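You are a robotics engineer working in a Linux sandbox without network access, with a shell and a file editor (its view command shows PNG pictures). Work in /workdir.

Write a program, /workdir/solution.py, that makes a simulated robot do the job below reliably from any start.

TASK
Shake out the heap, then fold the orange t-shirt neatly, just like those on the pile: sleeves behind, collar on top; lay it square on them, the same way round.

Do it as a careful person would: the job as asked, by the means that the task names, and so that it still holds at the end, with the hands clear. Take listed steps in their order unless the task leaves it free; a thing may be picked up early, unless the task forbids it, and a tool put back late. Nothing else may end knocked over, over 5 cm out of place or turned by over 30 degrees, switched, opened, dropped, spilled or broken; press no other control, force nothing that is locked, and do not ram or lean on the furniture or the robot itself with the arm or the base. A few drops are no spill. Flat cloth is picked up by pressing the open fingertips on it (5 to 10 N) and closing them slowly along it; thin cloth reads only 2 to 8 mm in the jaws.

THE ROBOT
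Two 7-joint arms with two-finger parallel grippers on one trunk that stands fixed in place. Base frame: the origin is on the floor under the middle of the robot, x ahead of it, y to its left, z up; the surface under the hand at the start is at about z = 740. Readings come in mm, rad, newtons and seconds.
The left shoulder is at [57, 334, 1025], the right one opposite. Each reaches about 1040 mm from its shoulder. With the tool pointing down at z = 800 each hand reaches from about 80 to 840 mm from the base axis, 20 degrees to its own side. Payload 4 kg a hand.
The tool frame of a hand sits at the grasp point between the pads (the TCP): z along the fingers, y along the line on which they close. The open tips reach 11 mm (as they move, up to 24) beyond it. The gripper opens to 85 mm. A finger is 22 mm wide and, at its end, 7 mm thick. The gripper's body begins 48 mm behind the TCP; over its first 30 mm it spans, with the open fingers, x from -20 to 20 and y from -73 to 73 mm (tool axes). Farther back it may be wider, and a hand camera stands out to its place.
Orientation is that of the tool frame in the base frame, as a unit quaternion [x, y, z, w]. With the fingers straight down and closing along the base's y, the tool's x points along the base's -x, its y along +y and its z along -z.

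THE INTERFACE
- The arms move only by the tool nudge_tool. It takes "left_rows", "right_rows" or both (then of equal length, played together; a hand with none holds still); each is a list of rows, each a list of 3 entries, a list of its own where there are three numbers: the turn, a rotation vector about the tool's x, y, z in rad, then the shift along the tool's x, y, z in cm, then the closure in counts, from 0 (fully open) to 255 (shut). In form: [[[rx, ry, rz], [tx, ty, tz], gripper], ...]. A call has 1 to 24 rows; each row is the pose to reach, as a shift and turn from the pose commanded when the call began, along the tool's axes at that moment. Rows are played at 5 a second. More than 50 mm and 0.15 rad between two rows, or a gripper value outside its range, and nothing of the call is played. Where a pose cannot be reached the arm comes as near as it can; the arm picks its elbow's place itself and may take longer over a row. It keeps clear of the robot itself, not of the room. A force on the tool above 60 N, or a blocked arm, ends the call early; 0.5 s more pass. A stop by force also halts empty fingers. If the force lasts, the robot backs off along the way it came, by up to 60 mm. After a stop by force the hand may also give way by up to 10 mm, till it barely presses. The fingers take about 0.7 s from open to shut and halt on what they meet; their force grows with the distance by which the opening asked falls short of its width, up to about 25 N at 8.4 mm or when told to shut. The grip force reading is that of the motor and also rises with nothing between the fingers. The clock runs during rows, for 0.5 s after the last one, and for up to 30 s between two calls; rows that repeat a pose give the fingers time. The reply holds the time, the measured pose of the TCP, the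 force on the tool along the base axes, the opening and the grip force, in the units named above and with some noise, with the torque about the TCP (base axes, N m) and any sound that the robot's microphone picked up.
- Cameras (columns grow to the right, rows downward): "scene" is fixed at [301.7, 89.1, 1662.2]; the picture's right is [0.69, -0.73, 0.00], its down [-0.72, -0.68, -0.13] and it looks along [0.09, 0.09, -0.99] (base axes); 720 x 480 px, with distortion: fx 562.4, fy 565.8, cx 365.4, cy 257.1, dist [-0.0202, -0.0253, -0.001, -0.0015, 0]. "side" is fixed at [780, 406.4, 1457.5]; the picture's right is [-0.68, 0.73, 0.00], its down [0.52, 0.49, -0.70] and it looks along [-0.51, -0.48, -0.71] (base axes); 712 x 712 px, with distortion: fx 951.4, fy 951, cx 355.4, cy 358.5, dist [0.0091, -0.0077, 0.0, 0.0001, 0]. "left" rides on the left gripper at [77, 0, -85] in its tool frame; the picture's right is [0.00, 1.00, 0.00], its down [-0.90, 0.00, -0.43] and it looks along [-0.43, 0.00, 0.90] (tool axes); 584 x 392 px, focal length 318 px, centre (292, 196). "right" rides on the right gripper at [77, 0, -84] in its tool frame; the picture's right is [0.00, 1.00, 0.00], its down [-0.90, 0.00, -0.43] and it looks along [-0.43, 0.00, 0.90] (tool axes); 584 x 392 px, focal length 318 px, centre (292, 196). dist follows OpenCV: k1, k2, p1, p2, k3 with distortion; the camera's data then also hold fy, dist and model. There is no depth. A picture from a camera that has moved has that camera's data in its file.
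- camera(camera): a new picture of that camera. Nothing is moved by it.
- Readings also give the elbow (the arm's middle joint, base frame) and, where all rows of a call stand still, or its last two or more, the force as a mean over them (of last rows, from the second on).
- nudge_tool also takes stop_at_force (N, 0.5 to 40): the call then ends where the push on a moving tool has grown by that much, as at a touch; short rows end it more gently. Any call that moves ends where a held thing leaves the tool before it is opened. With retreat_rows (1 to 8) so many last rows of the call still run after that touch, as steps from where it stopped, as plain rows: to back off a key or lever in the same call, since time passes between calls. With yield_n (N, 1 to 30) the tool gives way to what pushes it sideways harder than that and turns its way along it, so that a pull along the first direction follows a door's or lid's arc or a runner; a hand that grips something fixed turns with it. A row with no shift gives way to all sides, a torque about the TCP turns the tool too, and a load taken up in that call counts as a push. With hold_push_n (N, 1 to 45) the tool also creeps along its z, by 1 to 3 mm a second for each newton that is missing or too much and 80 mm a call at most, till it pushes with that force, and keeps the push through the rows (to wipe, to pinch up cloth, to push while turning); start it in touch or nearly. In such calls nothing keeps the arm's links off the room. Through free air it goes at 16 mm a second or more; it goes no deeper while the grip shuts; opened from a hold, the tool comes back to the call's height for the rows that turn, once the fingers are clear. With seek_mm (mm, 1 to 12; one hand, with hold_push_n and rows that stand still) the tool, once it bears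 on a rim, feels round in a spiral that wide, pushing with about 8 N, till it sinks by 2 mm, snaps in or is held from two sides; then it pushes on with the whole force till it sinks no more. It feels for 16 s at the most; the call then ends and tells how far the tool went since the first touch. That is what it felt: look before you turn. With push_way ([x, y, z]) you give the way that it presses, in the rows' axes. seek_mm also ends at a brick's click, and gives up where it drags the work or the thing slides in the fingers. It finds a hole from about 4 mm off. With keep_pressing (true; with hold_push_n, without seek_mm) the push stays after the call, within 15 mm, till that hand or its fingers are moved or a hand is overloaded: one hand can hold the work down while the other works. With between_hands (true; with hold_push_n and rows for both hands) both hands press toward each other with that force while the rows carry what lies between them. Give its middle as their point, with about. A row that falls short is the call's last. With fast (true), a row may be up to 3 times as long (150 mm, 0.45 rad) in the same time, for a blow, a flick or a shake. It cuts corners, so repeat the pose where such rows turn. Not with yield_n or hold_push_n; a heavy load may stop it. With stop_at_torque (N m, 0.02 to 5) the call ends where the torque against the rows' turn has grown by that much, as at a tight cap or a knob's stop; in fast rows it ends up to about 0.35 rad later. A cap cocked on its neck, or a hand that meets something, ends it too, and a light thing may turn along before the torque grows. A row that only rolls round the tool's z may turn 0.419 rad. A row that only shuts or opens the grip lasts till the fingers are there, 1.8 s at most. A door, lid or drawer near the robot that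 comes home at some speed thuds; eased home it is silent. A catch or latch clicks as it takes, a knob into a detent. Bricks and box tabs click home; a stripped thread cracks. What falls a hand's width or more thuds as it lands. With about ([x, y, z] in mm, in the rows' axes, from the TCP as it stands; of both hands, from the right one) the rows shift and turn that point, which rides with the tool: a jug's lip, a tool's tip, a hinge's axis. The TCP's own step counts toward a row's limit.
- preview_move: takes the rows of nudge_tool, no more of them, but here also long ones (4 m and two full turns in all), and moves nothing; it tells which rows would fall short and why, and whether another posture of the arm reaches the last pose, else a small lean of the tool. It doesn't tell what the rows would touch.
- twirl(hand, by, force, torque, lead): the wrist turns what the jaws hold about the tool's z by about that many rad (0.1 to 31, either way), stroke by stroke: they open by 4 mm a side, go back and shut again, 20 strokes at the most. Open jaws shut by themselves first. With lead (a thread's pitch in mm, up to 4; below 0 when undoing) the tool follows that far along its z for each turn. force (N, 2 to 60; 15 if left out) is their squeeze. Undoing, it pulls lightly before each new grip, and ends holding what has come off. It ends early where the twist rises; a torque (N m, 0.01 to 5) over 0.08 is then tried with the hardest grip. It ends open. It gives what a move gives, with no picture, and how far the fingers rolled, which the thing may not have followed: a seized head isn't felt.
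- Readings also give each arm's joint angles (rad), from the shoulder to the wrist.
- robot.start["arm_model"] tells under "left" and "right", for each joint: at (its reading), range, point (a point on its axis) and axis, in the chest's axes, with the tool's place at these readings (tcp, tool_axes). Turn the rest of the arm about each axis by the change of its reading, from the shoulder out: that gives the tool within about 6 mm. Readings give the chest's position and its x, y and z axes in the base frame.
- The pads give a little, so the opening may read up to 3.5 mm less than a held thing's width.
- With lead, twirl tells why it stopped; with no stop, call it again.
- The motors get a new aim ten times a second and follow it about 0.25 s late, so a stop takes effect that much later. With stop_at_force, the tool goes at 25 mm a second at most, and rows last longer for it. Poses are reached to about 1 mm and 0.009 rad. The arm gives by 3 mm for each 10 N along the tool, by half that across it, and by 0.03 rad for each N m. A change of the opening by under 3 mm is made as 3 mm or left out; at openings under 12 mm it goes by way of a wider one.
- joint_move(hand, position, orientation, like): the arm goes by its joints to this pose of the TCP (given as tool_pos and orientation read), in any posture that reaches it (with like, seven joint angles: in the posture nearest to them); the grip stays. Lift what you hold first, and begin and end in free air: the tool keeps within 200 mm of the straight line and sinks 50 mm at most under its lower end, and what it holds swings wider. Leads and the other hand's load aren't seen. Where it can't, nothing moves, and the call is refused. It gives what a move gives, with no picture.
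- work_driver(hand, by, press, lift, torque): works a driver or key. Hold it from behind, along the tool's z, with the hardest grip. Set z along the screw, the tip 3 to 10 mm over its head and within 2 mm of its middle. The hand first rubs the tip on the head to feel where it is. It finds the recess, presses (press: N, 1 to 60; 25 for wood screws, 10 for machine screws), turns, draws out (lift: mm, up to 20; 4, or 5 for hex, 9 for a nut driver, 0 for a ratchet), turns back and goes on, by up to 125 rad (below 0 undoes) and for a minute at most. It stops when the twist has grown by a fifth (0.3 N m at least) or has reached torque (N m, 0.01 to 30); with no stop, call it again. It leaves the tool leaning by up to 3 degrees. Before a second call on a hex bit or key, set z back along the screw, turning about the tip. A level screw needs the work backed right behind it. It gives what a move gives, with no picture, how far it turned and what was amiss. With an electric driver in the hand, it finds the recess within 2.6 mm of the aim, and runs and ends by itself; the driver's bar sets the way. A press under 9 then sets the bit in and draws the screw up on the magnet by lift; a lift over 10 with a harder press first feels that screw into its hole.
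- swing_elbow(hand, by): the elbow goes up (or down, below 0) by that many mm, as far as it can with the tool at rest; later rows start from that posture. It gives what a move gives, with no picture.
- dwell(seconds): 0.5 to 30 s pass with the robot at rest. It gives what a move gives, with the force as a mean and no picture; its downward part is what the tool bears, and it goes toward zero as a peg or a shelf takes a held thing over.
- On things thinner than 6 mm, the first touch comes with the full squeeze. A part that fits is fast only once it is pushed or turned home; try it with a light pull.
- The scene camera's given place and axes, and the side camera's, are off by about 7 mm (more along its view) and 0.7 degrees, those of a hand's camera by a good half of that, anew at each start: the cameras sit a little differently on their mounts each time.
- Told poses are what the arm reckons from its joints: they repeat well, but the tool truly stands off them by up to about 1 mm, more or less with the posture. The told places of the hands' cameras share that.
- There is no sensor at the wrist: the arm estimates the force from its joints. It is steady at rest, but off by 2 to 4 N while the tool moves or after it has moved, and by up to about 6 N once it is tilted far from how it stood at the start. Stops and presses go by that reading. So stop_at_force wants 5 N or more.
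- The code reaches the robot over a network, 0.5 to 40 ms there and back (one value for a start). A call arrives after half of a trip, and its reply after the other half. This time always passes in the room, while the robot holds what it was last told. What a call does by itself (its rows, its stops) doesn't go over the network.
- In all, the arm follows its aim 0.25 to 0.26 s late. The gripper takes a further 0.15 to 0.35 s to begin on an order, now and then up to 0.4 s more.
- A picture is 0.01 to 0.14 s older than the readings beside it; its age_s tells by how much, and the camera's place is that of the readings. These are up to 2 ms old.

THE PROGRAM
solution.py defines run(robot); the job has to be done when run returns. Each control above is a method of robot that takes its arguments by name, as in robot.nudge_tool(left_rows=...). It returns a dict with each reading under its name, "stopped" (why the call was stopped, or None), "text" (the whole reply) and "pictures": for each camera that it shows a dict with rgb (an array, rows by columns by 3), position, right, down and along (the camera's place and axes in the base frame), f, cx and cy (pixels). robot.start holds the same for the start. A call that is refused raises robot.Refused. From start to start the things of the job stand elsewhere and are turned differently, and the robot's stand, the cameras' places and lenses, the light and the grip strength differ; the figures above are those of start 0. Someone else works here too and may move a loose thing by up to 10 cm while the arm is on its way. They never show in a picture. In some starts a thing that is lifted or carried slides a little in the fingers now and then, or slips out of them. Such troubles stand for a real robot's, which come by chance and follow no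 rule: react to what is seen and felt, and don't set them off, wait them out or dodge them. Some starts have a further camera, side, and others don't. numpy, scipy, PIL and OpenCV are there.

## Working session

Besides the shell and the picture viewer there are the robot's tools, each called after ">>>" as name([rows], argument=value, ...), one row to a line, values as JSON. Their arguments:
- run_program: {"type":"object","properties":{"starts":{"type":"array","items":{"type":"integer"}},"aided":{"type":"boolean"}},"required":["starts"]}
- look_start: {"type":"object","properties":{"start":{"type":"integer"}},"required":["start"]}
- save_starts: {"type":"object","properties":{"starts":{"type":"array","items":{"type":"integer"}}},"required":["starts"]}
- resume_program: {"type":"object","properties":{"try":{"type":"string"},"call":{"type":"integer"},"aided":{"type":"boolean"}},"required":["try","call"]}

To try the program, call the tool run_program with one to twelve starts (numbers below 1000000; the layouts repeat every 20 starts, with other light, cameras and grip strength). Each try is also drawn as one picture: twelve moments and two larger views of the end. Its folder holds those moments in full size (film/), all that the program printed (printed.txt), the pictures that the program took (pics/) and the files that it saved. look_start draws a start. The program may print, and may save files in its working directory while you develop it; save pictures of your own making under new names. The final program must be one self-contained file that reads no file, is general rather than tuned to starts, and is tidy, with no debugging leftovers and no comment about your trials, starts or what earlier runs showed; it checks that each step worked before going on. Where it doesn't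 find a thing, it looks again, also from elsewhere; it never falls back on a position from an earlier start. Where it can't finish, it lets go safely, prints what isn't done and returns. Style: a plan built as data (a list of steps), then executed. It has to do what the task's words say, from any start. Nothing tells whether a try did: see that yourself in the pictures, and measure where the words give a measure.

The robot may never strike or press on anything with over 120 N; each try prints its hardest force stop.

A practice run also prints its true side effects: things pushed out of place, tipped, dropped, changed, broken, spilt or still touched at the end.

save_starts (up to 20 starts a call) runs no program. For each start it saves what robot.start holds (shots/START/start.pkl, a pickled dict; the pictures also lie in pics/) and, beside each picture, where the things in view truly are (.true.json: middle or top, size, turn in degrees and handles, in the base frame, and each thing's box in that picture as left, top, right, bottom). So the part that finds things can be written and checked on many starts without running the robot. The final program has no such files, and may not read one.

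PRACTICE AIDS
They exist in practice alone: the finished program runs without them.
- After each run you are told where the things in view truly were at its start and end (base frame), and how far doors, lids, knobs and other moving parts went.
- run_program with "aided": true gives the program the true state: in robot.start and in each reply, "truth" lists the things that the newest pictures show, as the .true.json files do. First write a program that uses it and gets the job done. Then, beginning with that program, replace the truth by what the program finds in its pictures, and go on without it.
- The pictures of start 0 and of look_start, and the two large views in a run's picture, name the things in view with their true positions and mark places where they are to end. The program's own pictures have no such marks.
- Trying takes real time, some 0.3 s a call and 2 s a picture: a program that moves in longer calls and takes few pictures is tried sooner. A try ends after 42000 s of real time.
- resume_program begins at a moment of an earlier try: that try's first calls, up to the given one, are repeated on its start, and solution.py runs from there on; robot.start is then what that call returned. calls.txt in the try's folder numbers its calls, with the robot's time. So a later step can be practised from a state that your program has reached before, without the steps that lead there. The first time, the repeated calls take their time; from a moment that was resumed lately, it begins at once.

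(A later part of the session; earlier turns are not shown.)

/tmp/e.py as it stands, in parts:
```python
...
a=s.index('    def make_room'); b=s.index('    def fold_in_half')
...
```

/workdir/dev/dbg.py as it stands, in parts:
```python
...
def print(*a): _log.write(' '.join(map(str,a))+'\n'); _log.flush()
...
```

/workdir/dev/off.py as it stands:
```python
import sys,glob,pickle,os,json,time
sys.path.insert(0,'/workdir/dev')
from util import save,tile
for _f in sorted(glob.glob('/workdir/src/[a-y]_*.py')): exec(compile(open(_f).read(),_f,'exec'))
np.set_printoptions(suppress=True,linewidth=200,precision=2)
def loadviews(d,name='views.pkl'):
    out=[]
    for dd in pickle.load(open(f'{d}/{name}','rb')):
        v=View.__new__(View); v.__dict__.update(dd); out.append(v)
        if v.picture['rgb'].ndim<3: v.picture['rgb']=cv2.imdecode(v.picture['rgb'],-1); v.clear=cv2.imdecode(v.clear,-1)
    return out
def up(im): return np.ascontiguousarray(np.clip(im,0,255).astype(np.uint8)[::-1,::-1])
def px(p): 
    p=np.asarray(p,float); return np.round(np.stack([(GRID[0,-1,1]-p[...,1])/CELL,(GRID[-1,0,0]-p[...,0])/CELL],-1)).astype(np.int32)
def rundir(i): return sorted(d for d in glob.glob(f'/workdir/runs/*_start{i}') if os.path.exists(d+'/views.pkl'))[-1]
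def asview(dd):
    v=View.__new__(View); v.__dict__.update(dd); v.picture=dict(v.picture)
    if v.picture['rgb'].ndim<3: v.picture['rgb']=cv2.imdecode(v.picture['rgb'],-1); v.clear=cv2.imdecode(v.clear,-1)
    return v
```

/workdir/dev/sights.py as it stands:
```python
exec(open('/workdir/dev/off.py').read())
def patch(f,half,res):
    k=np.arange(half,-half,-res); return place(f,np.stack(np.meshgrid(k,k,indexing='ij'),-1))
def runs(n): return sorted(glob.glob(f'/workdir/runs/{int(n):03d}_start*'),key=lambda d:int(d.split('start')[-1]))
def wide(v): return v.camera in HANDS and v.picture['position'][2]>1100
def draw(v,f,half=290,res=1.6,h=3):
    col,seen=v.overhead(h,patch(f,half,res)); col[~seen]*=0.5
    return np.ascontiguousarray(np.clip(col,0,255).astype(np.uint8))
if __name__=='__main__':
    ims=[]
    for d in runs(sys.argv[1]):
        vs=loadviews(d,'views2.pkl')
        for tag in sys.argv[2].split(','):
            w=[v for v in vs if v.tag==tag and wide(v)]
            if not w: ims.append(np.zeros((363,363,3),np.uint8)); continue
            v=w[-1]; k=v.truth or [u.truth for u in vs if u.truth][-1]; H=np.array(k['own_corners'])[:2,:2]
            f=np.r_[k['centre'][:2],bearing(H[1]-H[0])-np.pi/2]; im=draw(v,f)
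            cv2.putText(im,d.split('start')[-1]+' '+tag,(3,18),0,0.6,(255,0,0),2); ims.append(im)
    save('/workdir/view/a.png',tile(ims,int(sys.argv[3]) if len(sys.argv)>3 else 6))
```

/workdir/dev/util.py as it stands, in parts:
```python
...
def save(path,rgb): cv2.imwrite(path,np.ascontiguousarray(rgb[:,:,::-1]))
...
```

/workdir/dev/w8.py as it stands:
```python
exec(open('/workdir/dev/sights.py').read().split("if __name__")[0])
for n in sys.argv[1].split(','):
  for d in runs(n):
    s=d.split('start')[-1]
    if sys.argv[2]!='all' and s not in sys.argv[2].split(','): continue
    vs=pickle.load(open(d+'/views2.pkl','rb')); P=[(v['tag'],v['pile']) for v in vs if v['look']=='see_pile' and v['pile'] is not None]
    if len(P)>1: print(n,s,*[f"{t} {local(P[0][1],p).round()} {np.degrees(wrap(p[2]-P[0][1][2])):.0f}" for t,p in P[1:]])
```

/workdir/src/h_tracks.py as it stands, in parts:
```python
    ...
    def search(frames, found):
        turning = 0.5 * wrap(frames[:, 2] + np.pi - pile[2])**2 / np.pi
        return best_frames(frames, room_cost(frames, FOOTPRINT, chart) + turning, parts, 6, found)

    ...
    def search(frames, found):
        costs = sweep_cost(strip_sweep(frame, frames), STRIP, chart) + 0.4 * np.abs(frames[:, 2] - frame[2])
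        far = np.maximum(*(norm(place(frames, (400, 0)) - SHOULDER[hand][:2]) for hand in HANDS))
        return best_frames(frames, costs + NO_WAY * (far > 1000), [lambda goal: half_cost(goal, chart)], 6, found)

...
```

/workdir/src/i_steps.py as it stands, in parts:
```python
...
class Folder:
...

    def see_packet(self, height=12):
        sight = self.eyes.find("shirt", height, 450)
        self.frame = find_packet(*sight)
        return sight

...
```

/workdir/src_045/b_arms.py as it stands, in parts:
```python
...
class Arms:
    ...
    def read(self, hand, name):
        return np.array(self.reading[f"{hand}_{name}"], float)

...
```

>>> run_program(starts=[124,146,155,157,151,153,147,149,154,158,150,143], aided=true)

```text
start 124: the program ran to its end; ended at 366 s after 148 calls; force stops 0; side effects: none; picture: runs/050_start124/film.png
truly, at the start (base frame, mm): small orange t-shirt middle [501.0, 235.0, 772.0], its own corners (two of the hem, then the upper outer ends) [[580.0, 227.0, 741.0], [507.0, 231.0, 741.0], [468.0, 340.0, 741.0], [543.0, 151.0, 741.0]], the middle of its top edge [422.0, 271.0, 745.0], 21% lying open; squeezer beaker middle [553.0, 566.0, 787.0], turned -91.0 degrees; squeezer cone middle [508.0, 462.0, 773.0], turned -91.0 degrees; pip ring middle [595.0, 462.0, 759.0], turned -91.0 degrees; squeezer board middle [613.0, 518.0, 746.0], turned -91.0 degrees; squeezer strainer middle [679.0, 570.0, 765.0], turned -91.0 degrees; squeezer cover middle [697.0, 457.0, 785.0], turned -91.0 degrees; folded teal t-shirt middle [492.0, -275.0, 783.0], turned -105.0 degrees
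truly, at the end (base frame, mm): small orange t-shirt middle [480.0, -277.0, 805.0], its own corners (two of the hem, then the upper outer ends) [[561.0, -264.0, 805.0], [542.0, -324.0, 802.0], [507.0, -296.0, 800.0], [503.0, -222.0, 810.0]], the middle of its top edge [594.0, -298.0, 795.0], 30% lying open; squeezer cone middle [508.0, 462.0, 773.0], turned -91.0 degrees; folded teal t-shirt middle [492.0, -275.0, 783.0], turned -105.0 degrees; folded blue t-shirt middle [502.0, -275.0, 762.0], turned -108.0 degrees; pip ring middle [595.0, 462.0, 759.0], turned -91.0 degrees; linen board middle [498.0, -272.0, 746.0], turned -106.0 degrees; squeezer board middle [613.0, 518.0, 746.0], turned -91.0 degrees; squeezer cover middle [697.0, 457.0, 785.0], turned -91.0 degrees

start 146: the program ran to its end; ended at 371 s after 152 calls; force stops 0; side effects: none; picture: runs/050_start146/film.png
truly, at the start (base frame, mm): small orange t-shirt middle [605.0, -477.0, 772.0], its own corners (two of the hem, then the upper outer ends) [[656.0, -538.0, 741.0], [606.0, -485.0, 741.0], [655.0, -379.0, 741.0], [576.0, -567.0, 741.0]], the middle of its top edge [573.0, -396.0, 745.0], 21% lying open; folded teal t-shirt middle [365.0, -734.0, 783.0], turned -128.0 degrees; folded blue t-shirt middle [377.0, -737.0, 762.0], turned -131.0 degrees; linen board middle [372.0, -733.0, 746.0], turned -129.0 degrees
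truly, at the end (base frame, mm): small orange t-shirt middle [347.0, -724.0, 805.0], its own corners (two of the hem, then the upper outer ends) [[435.0, -744.0, 801.0], [381.0, -789.0, 803.0], [367.0, -778.0, 803.0], [367.0, -636.0, 804.0]], the middle of its top edge [452.0, -791.0, 795.0], 29% lying open; folded teal t-shirt middle [365.0, -734.0, 783.0], turned -128.0 degrees; folded blue t-shirt middle [377.0, -737.0, 762.0], turned -131.0 degrees

start 155: the program ran to its end; ended at 631 s after 253 calls; force stops 0; side effects: none; picture: runs/050_start155/film.png
truly, at the start (base frame, mm): small orange t-shirt middle [530.0, -412.0, 772.0], its own corners (two of the hem, then the upper outer ends) [[572.0, -479.0, 741.0], [530.0, -420.0, 741.0], [592.0, -321.0, 741.0], [489.0, -497.0, 741.0]], the middle of its top edge [509.0, -327.0, 745.0], 21% lying open; folded teal t-shirt middle [210.0, -686.0, 783.0], turned -146.0 degrees; folded blue t-shirt middle [215.0, -695.0, 762.0], turned -149.0 degrees; squeezer cone middle [748.0, -315.0, 773.0], turned -142.0 degrees; pip ring middle [802.0, -383.0, 759.0], turned -142.0 degrees; linen board middle [217.0, -688.0, 746.0], turned -147.0 degrees; squeezer cover middle [863.0, -466.0, 785.0], turned -142.0 degrees
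truly, at the end (base frame, mm): small orange t-shirt middle [620.0, -535.0, 749.0], its own corners (two of the hem, then the upper outer ends) [[505.0, -374.0, 742.0], [587.0, -377.0, 745.0], [841.0, -636.0, 763.0], [411.0, -594.0, 743.0]], the middle of its top edge [636.0, -719.0, 743.0], 73% lying open; folded teal t-shirt middle [202.0, -689.0, 783.0], turned -147.0 degrees

start 157: the program ran to its end; ended at 768 s after 315 calls; force stops 0; side effects: none; picture: runs/050_start157/film.png
truly, at the start (base frame, mm): small orange t-shirt middle [576.0, -528.0, 772.0], its own corners (two of the hem, then the upper outer ends) [[617.0, -596.0, 741.0], [576.0, -536.0, 741.0], [639.0, -438.0, 741.0], [534.0, -613.0, 741.0]], the middle of its top edge [556.0, -443.0, 745.0], 20% lying open; folded teal t-shirt middle [303.0, -740.0, 783.0], turned -139.0 degrees; folded blue t-shirt middle [310.0, -747.0, 762.0], turned -141.0 degrees; linen board middle [310.0, -741.0, 746.0], turned -140.0 degrees
truly, at the end (base frame, mm): small orange t-shirt middle [285.0, -730.0, 805.0], its own corners (two of the hem, then the upper outer ends) [[371.0, -769.0, 801.0], [318.0, -796.0, 801.0], [271.0, -809.0, 803.0], [332.0, -628.0, 782.0]], the middle of its top edge [373.0, -809.0, 795.0], 28% lying open; folded teal t-shirt middle [303.0, -740.0, 783.0], turned -139.0 degrees

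start 151: the program ran to its end; ended at 365 s after 150 calls; force stops 0; side effects: none; picture: runs/050_start151/film.png
truly, at the start (base frame, mm): small orange t-shirt middle [407.0, 59.0, 772.0], its own corners (two of the hem, then the upper outer ends) [[486.0, 58.0, 741.0], [414.0, 55.0, 741.0], [365.0, 161.0, 741.0], [457.0, -22.0, 741.0]], the middle of its top edge [325.0, 88.0, 745.0], 20% lying open; squeezer cone middle [499.0, 331.0, 773.0], turned -95.0 degrees; squeezer beaker middle [554.0, 431.0, 787.0], turned -95.0 degrees; pip ring middle [586.0, 323.0, 759.0], turned -95.0 degrees; squeezer cover middle [688.0, 309.0, 785.0], turned -95.0 degrees; squeezer board middle [609.0, 377.0, 746.0], turned -95.0 degrees; folded teal t-shirt middle [384.0, -392.0, 783.0], turned -109.0 degrees; squeezer strainer middle [679.0, 424.0, 765.0], turned -95.0 degrees; folded blue t-shirt middle [393.0, -393.0, 762.0], turned -112.0 degrees; linen board middle [390.0, -389.0, 746.0], turned -110.0 degrees
truly, at the end (base frame, mm): small orange t-shirt middle [371.0, -390.0, 806.0], its own corners (two of the hem, then the upper outer ends) [[471.0, -378.0, 805.0], [430.0, -427.0, 802.0], [402.0, -460.0, 803.0], [392.0, -296.0, 804.0]], the middle of its top edge [481.0, -425.0, 795.0], 28% lying open; folded teal t-shirt middle [384.0, -392.0, 783.0], turned -109.0 degrees; folded blue t-shirt middle [393.0, -393.0, 762.0], turned -112.0 degrees; linen board middle [390.0, -389.0, 746.0], turned -110.0 degrees; squeezer cone middle [499.0, 331.0, 773.0], turned -95.0 degrees; squeezer beaker middle [554.0, 431.0, 787.0], turned -95.0 degrees; pip ring middle [586.0, 323.0, 759.0], turned -95.0 degrees; squeezer board middle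 [609.0, 377.0, 746.0], turned -95.0 degrees; squeezer strainer middle [679.0, 424.0, 765.0], turned -95.0 degrees

start 153: the program ran to its end; ended at 329 s after 133 calls; force stops 0; side effects: none; picture: runs/050_start153/film.png
truly, at the start (base frame, mm): small orange t-shirt middle [469.0, 25.0, 772.0], its own corners (two of the hem, then the upper outer ends) [[545.0, 49.0, 741.0], [477.0, 23.0, 741.0], [397.0, 108.0, 741.0], [542.0, -36.0, 741.0]], the middle of its top edge [382.0, 26.0, 745.0], 20% lying open; squeezer cone middle [506.0, 251.0, 773.0], turned -90.0 degrees; squeezer beaker middle [550.0, 356.0, 787.0], turned -90.0 degrees; pip ring middle [593.0, 252.0, 759.0], turned -90.0 degrees; squeezer cover middle [696.0, 249.0, 785.0], turned -90.0 degrees; squeezer board middle [611.0, 308.0, 746.0], turned -90.0 degrees; squeezer strainer middle [675.0, 362.0, 765.0], turned -90.0 degrees; folded teal t-shirt middle [476.0, -476.0, 783.0], turned -82.0 degrees; folded blue t-shirt middle [488.0, -466.0, 762.0], turned -85.0 degrees
truly, at the end (base frame, mm): small orange t-shirt middle [467.0, -483.0, 805.0], its own corners (two of the hem, then the upper outer ends) [[535.0, -444.0, 799.0], [534.0, -530.0, 806.0], [507.0, -557.0, 808.0], [495.0, -422.0, 809.0]], the middle of its top edge [587.0, -463.0, 795.0], 29% lying open; folded teal t-shirt middle [477.0, -476.0, 783.0], turned -82.0 degrees; folded blue t-shirt middle [488.0, -466.0, 762.0], turned -85.0 degrees; linen board middle [481.0, -471.0, 746.0], turned -83.0 degrees; squeezer beaker middle [550.0, 356.0, 787.0], turned -90.0 degrees; squeezer cone middle [506.0, 251.0, 773.0], turned -90.0 degrees; squeezer board middle [611.0, 308.0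, 746.0], turned -90.0 degrees; pip ring middle [593.0, 252.0, 759.0], turned -90.0 degrees; squeezer strainer middle [675.0, 362.0, 765.0], turned -90.0 degrees

start 147: the program ran to its end; ended at 401 s after 166 calls; force stops 0; side effects: none; picture: runs/050_start147/film.png
truly, at the start (base frame, mm): small orange t-shirt middle [392.0, -386.0, 772.0], its own corners (two of the hem, then the upper outer ends) [[465.0, -417.0, 741.0], [397.0, -393.0, 741.0], [391.0, -276.0, 741.0], [407.0, -480.0, 741.0]], the middle of its top edge [327.0, -329.0, 745.0], 21% lying open; squeezer cone middle [428.0, -94.0, 773.0], turned -91.0 degrees; squeezer beaker middle [475.0, 9.0, 787.0], turned -91.0 degrees; pip ring middle [515.0, -96.0, 759.0], turned -91.0 degrees; squeezer board middle [534.0, -41.0, 746.0], turned -91.0 degrees; squeezer cover middle [618.0, -103.0, 785.0], turned -91.0 degrees; squeezer strainer middle [600.0, 11.0, 765.0], turned -91.0 degrees; folded teal t-shirt middle [361.0, -743.0, 783.0], turned -90.0 degrees; folded blue t-shirt middle [371.0, -740.0, 762.0], turned -93.0 degrees; linen board middle [366.0, -739.0, 746.0], turned -91.0 degrees
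truly, at the end (base frame, mm): small orange t-shirt middle [339.0, -747.0, 806.0], its own corners (two of the hem, then the upper outer ends) [[430.0, -704.0, 808.0], [419.0, -771.0, 803.0], [318.0, -822.0, 811.0], [286.0, -678.0, 803.0]], the middle of its top edge [458.0, -737.0, 796.0], 27% lying open; folded teal t-shirt middle [358.0, -745.0, 783.0], turned -90.0 degrees

start 149: the program ran to its end; ended at 430 s after 179 calls; force stops 0; side effects: none; picture: runs/050_start149/film.png
truly, at the start (base frame, mm): small orange t-shirt middle [525.0, -381.0, 772.0], its own corners (two of the hem, then the upper outer ends) [[600.0, -358.0, 741.0], [532.0, -383.0, 741.0], [453.0, -298.0, 741.0], [597.0, -443.0, 741.0]], the middle of its top edge [438.0, -380.0, 745.0], 21% lying open; squeezer cone middle [546.0, -127.0, 773.0], turned -87.0 degrees; squeezer beaker middle [586.0, -21.0, 787.0], turned -87.0 degrees; pip ring middle [633.0, -122.0, 759.0], turned -87.0 degrees; squeezer board middle [648.0, -66.0, 746.0], turned -87.0 degrees; folded teal t-shirt middle [575.0, -848.0, 783.0], turned -74.0 degrees; folded blue t-shirt middle [585.0, -835.0, 762.0], turned -77.0 degrees; squeezer strainer middle [711.0, -9.0, 765.0], turned -87.0 degrees; linen board middle [579.0, -842.0, 746.0], turned -75.0 degrees; squeezer cover middle [736.0, -121.0, 785.0], turned -87.0 degrees
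truly, at the end (base frame, mm): small orange t-shirt middle [566.0, -855.0, 804.0], its own corners (two of the hem, then the upper outer ends) [[625.0, -802.0, 802.0], [633.0, -874.0, 803.0], [596.0, -886.0, 808.0], [565.0, -798.0, 806.0]], the middle of its top edge [678.0, -823.0, 800.0], 30% lying open

start 154: the program ran to its end; ended at 329 s after 144 calls; force stops 0; side effects: none; picture: runs/050_start154/film.png
truly, at the start (base frame, mm): small orange t-shirt middle [570.0, -464.0, 772.0], its own corners (two of the hem, then the upper outer ends) [[649.0, -453.0, 741.0], [577.0, -467.0, 741.0], [513.0, -370.0, 741.0], [631.0, -536.0, 741.0]], the middle of its top edge [485.0, -448.0, 745.0], 21% lying open; squeezer beaker middle [646.0, -73.0, 787.0], turned -96.0 degrees; folded teal t-shirt middle [529.0, -830.0, 783.0], turned -111.0 degrees; squeezer cone middle [590.0, -172.0, 773.0], turned -96.0 degrees; folded blue t-shirt middle [538.0, -831.0, 762.0], turned -113.0 degrees; linen board middle [535.0, -828.0, 746.0], turned -112.0 degrees; pip ring middle [677.0, -181.0, 759.0], turned -96.0 degrees; squeezer board middle [700.0, -127.0, 746.0], turned -96.0 degrees; squeezer strainer middle [771.0, -81.0, 765.0], turned -96.0 degrees; squeezer cover middle [779.0, -196.0, 785.0], turned -96.0 degrees
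truly, at the end (base frame, mm): small orange t-shirt middle [516.0, -828.0, 806.0], its own corners (two of the hem, then the upper outer ends) [[597.0, -833.0, 808.0], [573.0, -887.0, 802.0], [527.0, -854.0, 806.0], [548.0, -766.0, 803.0]], the middle of its top edge [620.0, -877.0, 795.0], 28% lying open

start 158: the program ran to its end; ended at 389 s after 156 calls; force stops 0; side effects: none; picture: runs/050_start158/film.png
truly, at the start (base frame, mm): small orange t-shirt middle [451.0, 421.0, 772.0], its own corners (two of the hem, then the upper outer ends) [[487.0, 492.0, 741.0], [457.0, 425.0, 741.0], [341.0, 429.0, 741.0], [545.0, 430.0, 741.0]], the middle of its top edge [389.0, 361.0, 745.0], 21% lying open; squeezer cone middle [319.0, 687.0, 773.0], turned -50.0 degrees; pip ring middle [386.0, 743.0, 759.0], turned -50.0 degrees; squeezer cover middle [467.0, 807.0, 785.0], turned -50.0 degrees; squeezer beaker middle [287.0, 796.0, 787.0], turned -50.0 degrees; squeezer board middle [364.0, 798.0, 746.0], turned -50.0 degrees
truly, at the end (base frame, mm): small orange t-shirt middle [765.0, 133.0, 805.0], its own corners (two of the hem, then the upper outer ends) [[792.0, 208.0, 802.0], [840.0, 154.0, 803.0], [828.0, 132.0, 803.0], [748.0, 168.0, 811.0]], the middle of its top edge [849.0, 215.0, 795.0], 29% lying open; squeezer cone middle [319.0, 687.0, 773.0], turned -50.0 degrees

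start 150: the program ran to its end; ended at 378 s after 142 calls; force stops 0; side effects: none; picture: runs/050_start150/film.png
truly, at the start (base frame, mm): small orange t-shirt middle [572.0, -113.0, 772.0], its own corners (two of the hem, then the upper outer ends) [[650.0, -128.0, 741.0], [578.0, -118.0, 741.0], [548.0, -5.0, 741.0], [607.0, -201.0, 741.0]], the middle of its top edge [496.0, -70.0, 745.0], 21% lying open; squeezer cone middle [600.0, 202.0, 773.0], turned -96.0 degrees; pip ring middle [686.0, 193.0, 759.0], turned -96.0 degrees; squeezer beaker middle [655.0, 301.0, 787.0], turned -96.0 degrees; folded teal t-shirt middle [498.0, -463.0, 783.0], turned -92.0 degrees; folded blue t-shirt middle [511.0, -458.0, 762.0], turned -95.0 degrees; squeezer board middle [710.0, 247.0, 746.0], turned -96.0 degrees; linen board middle [504.0, -459.0, 746.0], turned -93.0 degrees; squeezer cover middle [788.0, 178.0, 785.0], turned -96.0 degrees; squeezer strainer middle [780.0, 293.0, 765.0], turned -96.0 degrees
truly, at the end (base frame, mm): small orange t-shirt middle [482.0, -468.0, 806.0], its own corners (two of the hem, then the upper outer ends) [[562.0, -448.0, 805.0], [553.0, -500.0, 802.0], [512.0, -517.0, 806.0], [446.0, -395.0, 806.0]], the middle of its top edge [605.0, -466.0, 795.0], 29% lying open; folded teal t-shirt middle [498.0, -463.0, 783.0], turned -92.0 degrees; folded blue t-shirt middle [511.0, -458.0, 762.0], turned -95.0 degrees; linen board middle [504.0, -459.0, 746.0], turned -93.0 degrees; squeezer beaker middle [655.0, 301.0, 787.0], turned -96.0 degrees

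start 143: the program ran to its end; ended at 199 s after 88 calls; force stops 0; side effects: none; picture: runs/050_start143/film.png
truly, at the start (base frame, mm): small orange t-shirt middle [605.0, 123.0, 772.0], its own corners (two of the hem, then the upper outer ends) [[677.0, 157.0, 741.0], [613.0, 122.0, 741.0], [522.0, 195.0, 741.0], [685.0, 73.0, 741.0]], the middle of its top edge [519.0, 112.0, 745.0], 20% lying open; squeezer cone middle [568.0, 357.0, 773.0], turned -91.0 degrees; folded teal t-shirt middle [549.0, -294.0, 783.0], turned -68.0 degrees; squeezer beaker middle [616.0, 460.0, 787.0], turned -91.0 degrees; folded blue t-shirt middle [557.0, -287.0, 762.0], turned -71.0 degrees; pip ring middle [655.0, 355.0, 759.0], turned -91.0 degrees; linen board middle [552.0, -288.0, 746.0], turned -70.0 degrees; squeezer board middle [674.0, 411.0, 746.0], turned -91.0 degrees; squeezer cover middle [758.0, 349.0, 785.0], turned -91.0 degrees; squeezer strainer middle [741.0, 462.0, 765.0], turned -91.0 degrees
truly, at the end (base frame, mm): small orange t-shirt middle [605.0, 123.0, 772.0], its own corners (two of the hem, then the upper outer ends) [[677.0, 157.0, 741.0], [613.0, 122.0, 741.0], [522.0, 195.0, 741.0], [685.0, 73.0, 741.0]], the middle of its top edge [519.0, 112.0, 745.0], 20% lying open; folded teal t-shirt middle [549.0, -294.0, 783.0], turned -68.0 degrees; squeezer cone middle [568.0, 357.0, 773.0], turned -91.0 degrees; squeezer beaker middle [616.0, 460.0, 787.0], turned -91.0 degrees; folded blue t-shirt middle [557.0, -287.0, 762.0], turned -71.0 degrees; linen board middle [552.0, -288.0, 746.0], turned -70.0 degrees; pip ring middle [655.0, 355.0, 759.0], turned -91.0 degrees
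```

```bash
cd /workdir; for s in 143 155 157; do echo $s; grep -E "While|Not done|!move" runs/050_start$s/log.txt | cut -c1-160; done; grep -E "While|Not done|!move" runs/050_start{124,146,151,153,147,149,154,158,150}/log.txt | cut -c1-200; cat > dev/f.sh <<'E'
for d in runs/$1_*; do echo -n "${d#runs/} "; sed -n '/== make_room/,$p' $d/log.txt | grep -E "^NOTE \[.*,|^on pile" | tr '\n' ' ' | sed 's/NOTE//g; s/on pile//g; s/  */ /g'; echo; done
E
sh dev/f.sh 050; python dev/w8.py 50 all | cut -c1-100; N=250 python dev/pk.py 50 all fold_in_half,stand_back 6
```

```text
143
   !move None {'right': 73} fast [ 3.06 -1.18  1.64  1.03  1.18  1.46  0.12]
   !move None {'right': 72} fast [ 3.06 -1.18  1.65  1.02  1.16  1.46  0.12]
While about to shake out the heap: the right arm found no way: it found no way there; nothing moved
   !move None {'right': 70} fast [ 3.06 -1.19  1.62  1.02  1.19  1.47  0.12]
   !move None {'right': 70} fast [ 3.06 -1.16  1.69  1.02  1.12  1.43  0.15]
While about to shake out the heap: the right arm found no way: it found no way there; nothing moved
   !move None {'right': 69} fast [ 3.06 -1.19  1.64  1.01  1.16  1.45  0.15]
   !move None {'right': 67} fast [ 3.06 -1.18  1.65  1.02  1.15  1.44  0.15]
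While about to shake out the heap: the right arm found no way: it found no way there; nothing moved
   !move None {'right': 70} fast [ 3.06 -1.19  1.62  1.02  1.19  1.47  0.13]
   !move None {'right': 71} fast [ 3.06 -1.18  1.64  1.03  1.17  1.45  0.13]
While about to shake out the heap: the right arm found no way: it found no way there; nothing moved
   !move None {'right': 67} fast [ 3.06 -1.18  1.66  1.    1.15  1.44  0.16]
   !move None {'right': 68} fast [ 3.06 -1.19  1.62  1.01  1.18  1.46  0.14]
While about to shake out the heap: the right arm found no way: it found no way there; nothing moved
   !move None {'right': 70} fast [ 3.06 -1.17  1.67  1.03  1.14  1.44  0.14]
   !move None {'right': 70} fast [ 3.06 -1.19  1.62  1.02  1.19  1.46  0.13]
While about to shake out the heap: the right arm found no way: it found no way there; nothing moved
Not done: shake out the heap; lay the shirt flat on its face; lay it again if a part is tucked under; fold the first sleeve behind; straighten that side; fold t
155
While about to fold it in half, collar on top: the shirt seems to have been moved
While about to see that it lies neat and square, and stand back: the shirt is too wide
   !move stopped in row 7 (right hand): the force on the tool changed by as much as was asked {'left': 84, 'right': 67} fast [ 0.92  1.   -1.22  0.72  1.43  0.5
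   !move stopped in row 15 (left hand): the force on the tool changed by as much as was asked {'left': 98, 'right': 76} fast [ 0.94  0.99 -1.12  0.72  1.4   0.5
   !move stopped in row 3 (right hand): the force on the tool changed by as much as was asked {'left': 72, 'right': 58} fast [ 0.92  0.98 -1.21  0.72  1.35  0.6
While about to shake out the heap: the shirt did not come open
Not done: shake out the heap; lay the shirt flat on its face; lay it again if a part is tucked under; fold the first sleeve behind; straighten that side; fold t
157
While about to see that it lies neat and square, and stand back: the shirt is too wide
   !move stopped in row 20 (left hand): the force on the tool changed by as much as was asked {'left': 52, 'right': 44} fast [ 0.9   0.89 -1.12  0.72  1.15  0.7
runs/050_start151/log.txt:   !move None {'left': 15} fast [-0.39  0.14 -0.73  0.99  0.1   2.05 -0.1 ]
runs/050_start147/log.txt:While about to fold it in half, collar on top: the fingers took no cloth
runs/050_start149/log.txt:   !move a hand fell short {'left': 403, 'right': 404}  [ 0.6   1.32 -0.97  0.76  1.15  0.88 -0.44] [-2.92 -1.18 -2.02  1.04 -1.02  1.41 -0.17]
runs/050_start149/log.txt:While about to fold it in half, collar on top: the cloth did not come along: a hand fell short
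runs/050_start149/log.txt:   !move a hand fell short {'left': 124, 'right': 110}  [ 0.55  1.35 -0.98  0.75  1.1   0.84 -0.37] [-2.94 -1.26 -2.    0.83 -0.99  1.51 -0.34]
runs/050_start149/log.txt:   !move a hand fell short {'left': 117}  [ 0.56  1.34 -0.99  0.75  1.09  0.86 -0.36]
runs/050_start149/log.txt:   !move a hand fell short {'left': 409, 'right': 404}  [ 0.57  1.44 -1.32  0.77  1.51  1.02 -0.52] [-2.92 -1.17 -2.02  1.09 -1.02  1.4  -0.13]
runs/050_start149/log.txt:   !move None {'left': 58, 'right': 66} fast [ 0.58  1.41 -1.31  0.76  1.5   1.04 -0.53] [-2.95 -1.11 -2.15  1.1  -0.91  1.33 -0.16]
runs/050_start149/log.txt:While about to fold it in half, collar on top: the cloth did not come along: a hand fell short
runs/050_start149/log.txt:   !move a hand fell short {'left': 91, 'right': 63}  [ 0.61  1.34 -1.32  0.69  1.44  1.12 -0.47] [-2.96 -1.03 -2.09  1.   -0.86  1.49 -0.21]
runs/050_start149/log.txt:   !move None {'left': 79}  [ 0.62  1.33 -1.35  0.67  1.45  1.15 -0.45]
050_start124  [-18,-14,-9] [-29,-8,-37,-12,-37,-29] [ 6. 286.] -0.4 [-22,-12,-33,-12,-25,-23,-12] [ 1. -8.] 1.6 
050_start143 
050_start146  [-18,-14,-16] [-27,-22,-23,-12,-36,-31] [ -1. 289.] -0.7 [-18,-20,-24,-12,-28,-23,-16] [-3. -3.] 2.8 
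050_start147  [-6,-10,-20] [-32,-26,-16,-11,-45,-31] [ 1. 285.] -3.0 [-25,-21,-21,-8,-35,-21,-19] [ 1. -1.] -0.3 
050_start149  [-15,-14,-23] [-31,-25,-20,-12,-31,-21] [ 3. 285.] -4.3 [-23,-23,-23,-12,-24,-19,-17] [ 3. -6.] -2.3 
050_start150  [-20,-9,-15] [-24,-17,-29,-13,-45,-33] [ -0. 288.] 0.6 [-20,-16,-31,-12,-33,-17,-14] [-1. -5.] 0.6 
050_start151  [-19,-13,-22] [-28,-18,-20,-8,-39,-31] [ -1. 287.] 0.0 [-21,-9,-25,-6,-35,-21,-16] [-1. 0.] 1.2 
050_start153  [-18,-15,-22] [-24,-20,-24,-12,-37,-33] [ 4. 291.] -1.8 [-22,-20,-22,-11,-26,-25,-21] [ 3. -3.] 2.9 
050_start154  [-13,-14,-18] [-33,-25,-19,-12,-39,-23] [ 3. 284.] -2.2 [-24,-19,-27,-13,-31,-13,-20] [ 2. -2.] -0.4 
050_start155  [-16,-12,-17] [-30,-11,-33,-11,-38,-27] [-11. 291.] -3.0 [-25,1,-39,-8,-33,-13,-9] [2. 3.] 2.2 
050_start157  [-21,-15,-17] [-28,-4,-41,-11,-38,-31] [ -2. 289.] -5.1 [-20,-1,-45,-12,-28,-25,-10] [ 0. -4.] 0.6 [-18,-13,-20] [-29,-18,-19,-7,-43,-27] [ 4. 288.] -3.2 [-25,-8,-31,-6,-30,-25,-10] [-5. -3.] 4.0 
050_start158  [-20,-16,-19] [-23,-24,-21,-12,-39,-25] [ 7. 287.] 0.7 [-23,-19,-22,-8,-24,-25,-16] [ 1. -9.] 0.8 
50 124 line_up [0. 0.] -0 lay_on_pile [-0.  1.] 0
50 146 line_up [ 1. -2.] -0 lay_on_pile [-0. -0.] 0
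50 147 line_up [-3. -2.] -0 lay_on_pile [-3. -2.] -0
50 149 line_up [1. 1.] -0 lay_on_pile [0. 1.] -1
50 150 line_up [-0. -0.] 0 lay_on_pile [-1. -1.] -0
50 151 line_up [1. 1.] 1 lay_on_pile [ 1. -0.] 0
50 153 line_up [-0.  0.] 0 lay_on_pile [-0. -0.] 0
50 154 line_up [-0.  1.] -0 lay_on_pile [-1.  0.] -0
50 155 line_up [-2. -8.] -1 lay_on_pile [-2. -8.] -1
50 157 line_up [ 0. -1.] -0 lay_on_pile [0. 0.] 0 line_up [ 0. -0.] -1 lay_on_pile [ 0. -0.] -0
50 158 line_up [1. 0.] -1 lay_on_pile [ 0. -0.] -0
```

View /workdir/view/a.png

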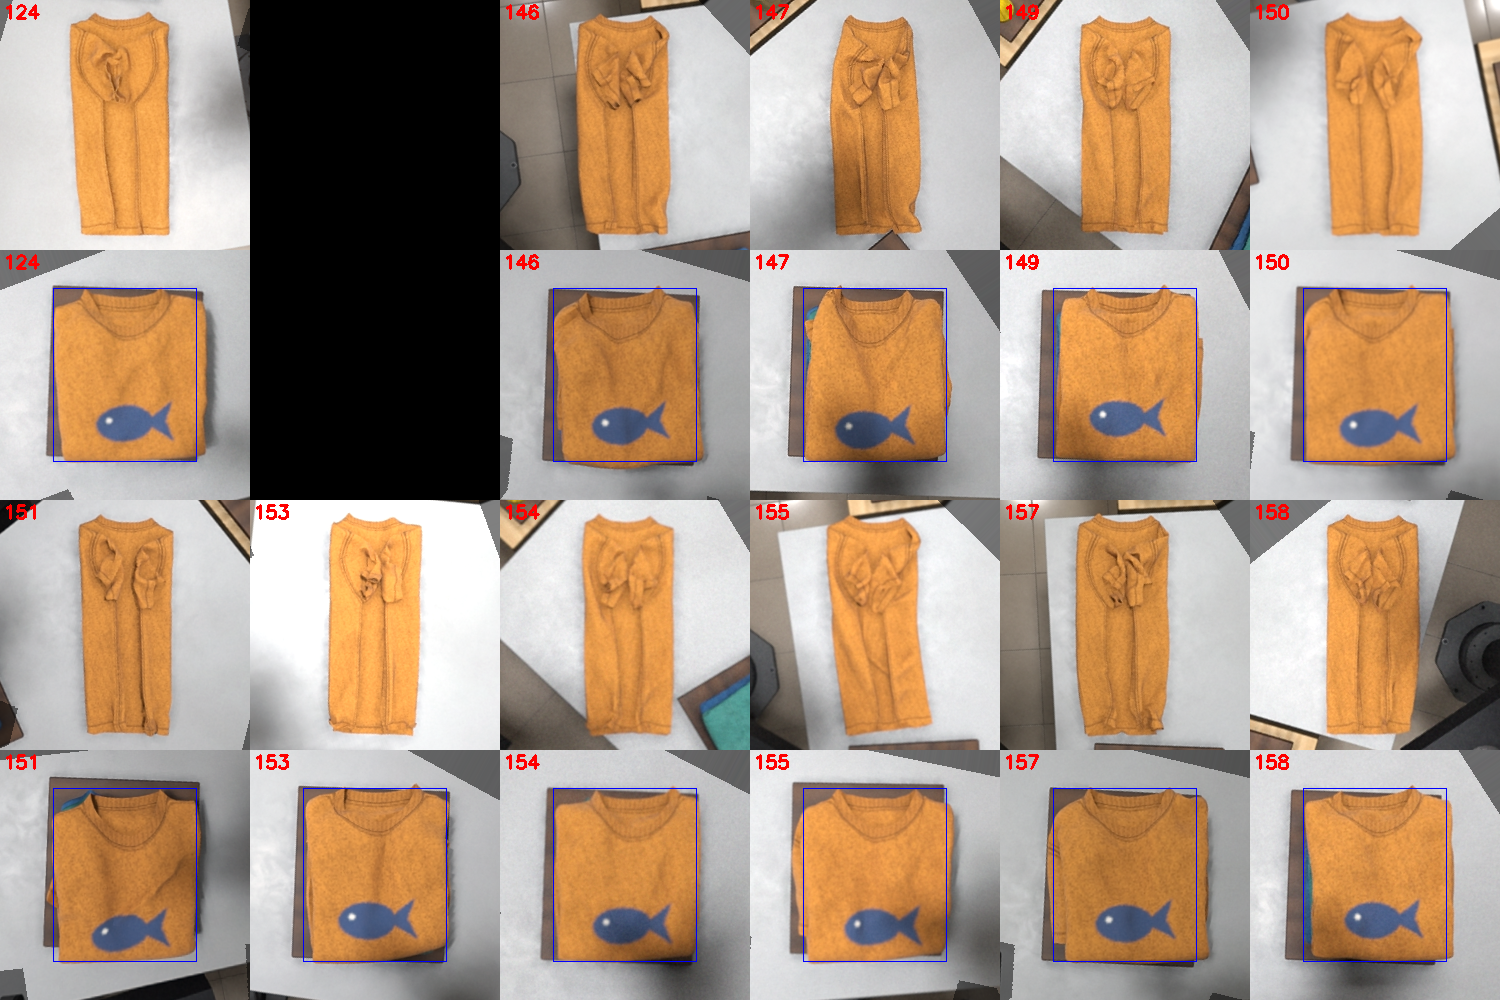

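```bash
cd /workdir && head -8 runs/050_start143/log.txt | cut -c1-200; sed -n 28,46p runs/050_start143/calls.txt | tr '\n' ';'; echo; for s in 149 147; do sed -n '/== make_room/,/== line_up/p' runs/050_start$s/log.txt | cut -c1-190; done
```

```text
== survey
== shake_out
cost 8.4 lift the shirt [360.  54.   0.]
JOB l [521. 194.] [-3.14  0.    0.    0.45] lean 0.00>0.00 r [692.  68.] [-1.31  0.    0.    0.45] lean 0.27>0.06
   !move None {'right': 73} fast [ 3.06 -1.18  1.64  1.03  1.18  1.46  0.12]
   !move None {'right': 72} fast [ 3.06 -1.18  1.65  1.02  1.16  1.46  0.12]
[235] approach t 103.5 l p[ 380  430 1080] F[1.1, -1.5, -0.7] w85.2 r p[663 -21 920] F[-1.0, -0.9, -0.7] w38.4
While about to shake out the heap: the right arm found no way: it found no way there; nothing moved
28 89.2 s nudge_tool;29 91.3 s joint_move;30 96.8 s nudge_tool;31 99.2 s nudge_tool;32 101.0 s nudge_tool;33 103.5 s nudge_tool;34 105.8 s nudge_tool;35 107.7 s nudge_tool;36 107.8 s camera;37 109.6 s nudge_tool;38 111.9 s nudge_tool;39 114.5 s nudge_tool;40 117.0 s nudge_tool;41 119.6 s nudge_tool;42 122.0 s nudge_tool;43 123.9 s nudge_tool;44 123.9 s camera;45 126.3 s nudge_tool;46 131.9 s joint_move;
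== make_room
flat [ 405.28 -593.38    0.56] 1.9569724 [] L [84. 85. 84. 82. 82. 84. 88. 89.] R [82. 86. 88. 87. 88. 87. 87. 89.]
NOTE [-15,-14,-23]
cost 1.9 slide the shirt [ 370.48 -603.18    0.71]
JOB l [ 482. -546.] [-1.57  0.    0.    0.45] lean 1.12>1.12 r [ 694. -413.] [-0.52  0.    0.    0.45] lean 0.00>0.00
[ 50] approach t 219.8 l p[ 482 -546  861] F[0.6, 1.3, 1.9] w76.3 r p[ 693 -413  852] F[0.4, -1.8, 1.3] w76.1
[ 19] press t 221.3 l p[ 481 -546  751] F[0.2, 1.5, 3.4] w76.3 r p[ 695 -413  746] F[-2.1, -1.6, 7.1] w77.5
[ 33] carry t 222.7 l p[ 439 -545  752] F[2.3, 0.5, 3.9] w76.3 r p[ 631 -383  745] F[1.9, -3.6, 11.1] w79.2
[ 49] let_go t 226.5 l p[ 439 -544  907] F[1.9, 1.2, 2.1] w85.2 r p[ 627 -381  892] F[0.0, -1.9, 0.1] w85.2
flat [ 370.68 -603.97    0.71] 1.841899 [] L [87. 86. 86. 87. 86. 85. 89. 89.] R [81. 84. 87. 88. 90. 86. 87. 88.]
== fold_in_half
flat [ 370.59 -604.03    0.71] 1.759727 [] L [87. 86. 86. 87. 86. 85. 89. 89.] R [81. 84. 87. 88. 88. 86. 89. 88.]
cost 1.2 fold the shirt in half
JOB l [ 635. -289.] [-3.14  0.    1.    0.45] lean 0.52>0.84 r [ 721. -389.] [-3.14  0.    0.    0.45] lean 0.07>0.35
[ 36] approach t 247.2 l p[ 636 -288  855] F[-0.2, 0.4, 1.6] w44.4 r p[ 721 -389  851] F[-0.7, -0.6, -1.1] w43.9
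[ 15] press t 249.0 l p[ 634 -290  747] F[0.9, 1.6, 5.5] w44.4 r p[ 722 -389  743] F[-1.6, -1.9, 1.9] w43.9
[ 60] pinch t 251.9 l p[ 620 -302  748] F[2.4, 2.7, 4.4] w6.7 r p[ 705 -403  743] F[2.8, -0.7, 5.7] w6.0
   !move a hand fell short {'left': 403, 'right': 404}  [ 0.6   1.32 -0.97  0.76  1.15  0.88 -0.44] [-2.92 -1.18 -2.02  1.04 -1.02  1.41 -0.17]
[ 63] carry t 254.6 l p[ 603 -316  785] F[3.2, 1.1, 1.5] w6.0 r p[ 686 -420  792] F[-0.9, -0.6, -0.8] w4.1
[ 62] put_down t 257.8 l p[ 620 -304  748] F[0.7, 1.7, 5.6] w6.7 r p[ 705 -404  744] F[-0.6, -0.9, 6.4] w4.1
While about to fold it in half, collar on top: the cloth did not come along: a hand fell short
   !move a hand fell short {'left': 124, 'right': 110}  [ 0.55  1.35 -0.98  0.75  1.1   0.84 -0.37] [-2.94 -1.26 -2.    0.83 -0.99  1.51 -0.34]
   !move a hand fell short {'left': 117}  [ 0.56  1.34 -0.99  0.75  1.09  0.86 -0.36]
[ 51] let_go t 263.2 l p[ 617 -302  782] F[0.0, 2.0, 1.3] w58.8 r p[ 704 -404  895] F[-1.8, 0.5, -0.7] w58.1
== fold_in_half
flat [ 361.79 -612.76    0.72] 5.9286113 [] L [88. 88. 91. 93. 91. 90. 91. 87.] R [81. 84. 87. 89. 89. 88. 89. 86.]
cost 1.1 fold the shirt in half
JOB l [ 623. -295.] [-3.14  0.    1.    0.45] lean 0.51>0.86 r [ 710. -395.] [-3.14  0.    0.    0.45] lean 0.07>0.35
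[ 43] approach t 289.6 l p[ 621 -293  857] F[-1.0, 1.3, 1.6] w43.9 r p[ 710 -395  851] F[-0.9, -1.5, 1.4] w43.7
[ 17] press t 293.3 l p[ 625 -295  747] F[1.1, 2.2, 3.0] w43.9 r p[ 711 -395  742] F[-0.3, -0.1, 3.0] w43.9
[ 62] pinch t 296.2 l p[ 608 -310  748] F[2.2, 2.9, 6.8] w6.7 r p[ 694 -409  743] F[-0.4, 0.9, 2.6] w6.5
   !move a hand fell short {'left': 409, 'right': 404}  [ 0.57  1.44 -1.32  0.77  1.51  1.02 -0.52] [-2.92 -1.17 -2.02  1.09 -1.02  1.4  -0.13]
[ 33] carry t 297.6 l p[ 594 -320  777] F[1.5, 1.9, 0.9] w5.5 r p[ 675 -425  791] F[-0.2, -2.0, -0.3] w4.3
   !move None {'left': 58, 'right': 66} fast [ 0.58  1.41 -1.31  0.76  1.5   1.04 -0.53] [-2.95 -1.11 -2.15  1.1  -0.91  1.33 -0.16]
[ 48] put_down t 300.0 l p[ 590 -324  794] F[1.8, 0.9, 1.3] w5.5 r p[ 675 -426  792] F[-0.1, -1.4, 0.5] w4.3
While about to fold it in half, collar on top: the cloth did not come along: a hand fell short
   !move a hand fell short {'left': 91, 'right': 63}  [ 0.61  1.34 -1.32  0.69  1.44  1.12 -0.47] [-2.96 -1.03 -2.09  1.   -0.86  1.49 -0.21]
   !move None {'left': 79}  [ 0.62  1.33 -1.35  0.67  1.45  1.15 -0.45]
[ 27] let_go t 304.9 l p[ 590 -325  866] F[1.0, 2.2, 3.2] w57.6 r p[ 675 -427  942] F[1.6, -0.6, 0.0] w58.3
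== fold_in_half
flat [ 366.68 -608.04    0.71] 4.514087 [] L [89. 89. 92. 92. 91. 92. 91. 87.] R [82. 85. 86. 89. 88. 87. 88. 86.]
cost 1.1 fold the shirt in half
JOB l [ 629. -291.] [-3.14  0.    1.    0.45] lean 0.51>0.84 r [ 716. -391.] [-3.14  0.    0.    0.45] lean 0.07>0.35
[ 46] approach t 334.7 l p[ 629 -291  856] F[0.8, -0.2, 0.8] w44.4 r p[ 715 -390  850] F[-0.8, -1.6, -0.4] w43.9
[ 14] press t 336.5 l p[ 630 -292  747] F[1.8, 0.8, 2.9] w44.4 r p[ 716 -392  743] F[-0.4, -0.1, 3.8] w44.4
[ 76] pinch t 340.1 l p[ 613 -306  748] F[1.1, 3.2, 4.9] w4.8 r p[ 700 -404  744] F[1.5, 1.2, 6.8] w6.0
[128] carry t 345.4 l p[ 319 -559  763] F[-0.1, 2.4, 3.2] w4.3 r p[ 405 -658  758] F[-2.6, -3.6, 1.7] w4.3
[ 67] let_go t 349.2 l p[ 305 -570  898] F[-0.7, 1.3, 1.0] w58.3 r p[ 390 -671  894] F[-0.9, -2.3, -1.5] w58.3
== line_up
== make_room
flat [ 469.17 -608.71    0.86] 1.7036966 [] L [78. 81. 81. 83. 89. 88. 82. 74.] R [87. 77. 88. 88. 86. 82. 79. 73.]
NOTE [-6,-10,-20]
== fold_in_half
flat [ 469.08 -608.59    0.86] 1.5971863 [] L [78. 79. 81. 83. 89. 88. 84. 74.] R [87. 77. 87. 88. 86. 82. 76. 73.]
cost 3.0 fold the shirt in half
JOB l [ 682. -256.] [-3.14  0.    0.    0.45] lean 0.56>1.15 r [ 782. -343.] [-3.14  0.    0.    0.45] lean 0.14>0.35
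[ 63] approach t 248.3 l p[ 682 -257  856] F[0.9, 1.6, 0.3] w44.1 r p[ 783 -343  853] F[-1.0, -1.0, -2.1] w44.1
[ 15] press t 250.1 l p[ 682 -257  748] F[-0.8, 2.3, 4.4] w44.1 r p[ 783 -344  746] F[0.0, -0.8, 4.3] w44.1
[131] press t 256.4 l p[ 683 -256  748] F[-0.7, 2.3, 4.2] w44.1 r p[ 770 -358  745] F[2.8, 0.5, 6.5] w4.9
[130] press t 262.8 l p[ 684 -257  748] F[-0.8, 3.5, 6.4] w44.5 r p[ 770 -358  745] F[2.7, 0.6, 6.3] w4.9
[ 89] pinch t 267.2 l p[ 678 -258  768] F[-0.4, 1.7, -0.4] w44.5 r p[ 770 -358  745] F[0.9, 0.9, 7.6] w4.9
While about to fold it in half, collar on top: the fingers took no cloth
[ 53] let_go t 271.8 l p[ 678 -258  918] F[0.9, 2.3, -0.2] w58.5 r p[ 769 -359  890] F[0.6, -0.5, -0.2] w58.5
== fold_in_half
flat [ 467.19 -611.58    0.86] 3.3246832 [] L [81. 81. 81. 85. 90. 89. 85. 72.] R [89. 80. 87. 88. 86. 82. 78. 70.]
cost 2.9 fold the shirt in half
JOB l [ 681. -260.] [-3.14  0.    0.    0.45] lean 0.57>1.16 r [ 781. -346.] [-3.14  0.    0.    0.45] lean 0.13>0.35
[ 20] approach t 284.8 l p[ 682 -260  858] F[0.7, 1.8, -0.3] w44.1 r p[ 781 -346  852] F[-0.4, -0.9, -0.9] w43.7
[ 13] press t 286.6 l p[ 683 -261  748] F[-0.6, 2.3, 4.0] w44.1 r p[ 781 -346  744] F[1.0, -0.1, 4.2] w44.1
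[118] press t 292.9 l p[ 681 -260  748] F[-0.7, 3.9, 5.1] w44.1 r p[ 768 -362  745] F[1.6, -0.6, 4.7] w3.0
[143] press t 298.7 l p[ 683 -260  748] F[-0.9, 3.4, 5.5] w44.5 r p[ 767 -362  745] F[0.5, 0.2, 4.8] w3.0
[ 93] pinch t 301.6 l p[ 671 -274  746] F[2.3, 5.3, 6.8] w1.1 r p[ 768 -362  745] F[0.6, 0.3, 4.7] w3.0
[134] carry t 306.9 l p[ 411 -572  760] F[2.1, 3.8, 1.1] w1.1 r p[ 514 -658  758] F[1.1, 0.1, 0.2] w3.0
[ 45] let_go t 310.6 l p[ 412 -567  899] F[2.1, 2.7, 1.2] w58.5 r p[ 516 -654  893] F[-1.2, -0.8, -1.0] w58.5
== line_up
```

```bash
cd /workdir && cat > dev/w7.py <<'E'
exec(open('/workdir/dev/sights.py').read().split("if __name__")[0])
import re
cols=[]; N=int(os.environ.get('N',330))
for n in sys.argv[1].split(','):
  for d in runs(n):
    s=d.split('start')[-1]
    if sys.argv[2]!='all' and s not in sys.argv[2].split(','): continue
    vs=pickle.load(open(d+'/views2.pkl','rb')); ims=[]
    t=open(d+'/log.txt').read().split('== lay_on_pile')[1]; w=re.findall(r' w([0-9.]+)',re.search(r'pinch.*',t)[0]); job=re.search(r'JOB.*?\] (.*)',t)[1]; print(s,w,job,re.search(r'pinch.*',t)[0][-50:])
    for tag,look,h in (('line_up','see_packet',12),('lay_on_pile','see_packet',12),('pat','see_packet',64),('stand_back','see_packet',64)):
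        w=[v for v in vs if v['tag']==tag and v['look']==look]
        if not w: ims.append(np.zeros((N,N,3),np.uint8)); continue
        v=asview(w[0]); half=140; im=np.ascontiguousarray(draw(v,v.pile if h>20 else v.frame,half,2*half/N,h)[:N,:N]); k=N/2/half
        cv2.rectangle(im,(int(N/2-94.5*k),int(N/2-114*k)),(int(N/2+94.5*k),int(N/2+114*k)),(0,0,255),1)
        cv2.putText(im,s,(3,18),0,0.6,(255,0,0),2); ims.append(im)
    cols.append(np.vstack(ims))
save('/workdir/view/a.png',np.hstack(cols))
E
python dev/w7.py 50 124,151,155,157,153
```

```text
124 ['85.2', '6.8'] [0.   0.   0.   0.45] lean 0.50>0.00 .2] w85.2 r p[549 -46 747] F[-1.8, -1.5, 6.9] w6.8
151 ['85.1', '7.9'] [ 0.   -0.3   0.    0.45] lean 0.58>0.30  w85.1 r p[ 451 -159  748] F[1.3, -3.5, 16.6] w7.9
153 ['85.1', '8.5'] [0.   0.   0.   0.45] lean 0.50>0.00  w85.1 r p[ 435 -235  747] F[1.1, -2.1, 12.4] w8.5
155 ['85.2', '7.1'] [ 0.   -0.3   0.    0.45] lean 0.58>0.30  w85.2 r p[ 393 -538  747] F[-0.1, -2.1, 9.3] w7.1
157 ['85.1', '12.5'] [0.   0.   0.   0.45] lean 0.50>0.00 w85.1 r p[ 467 -568  746] F[-2.6, -3.4, 8.6] w12.5
```

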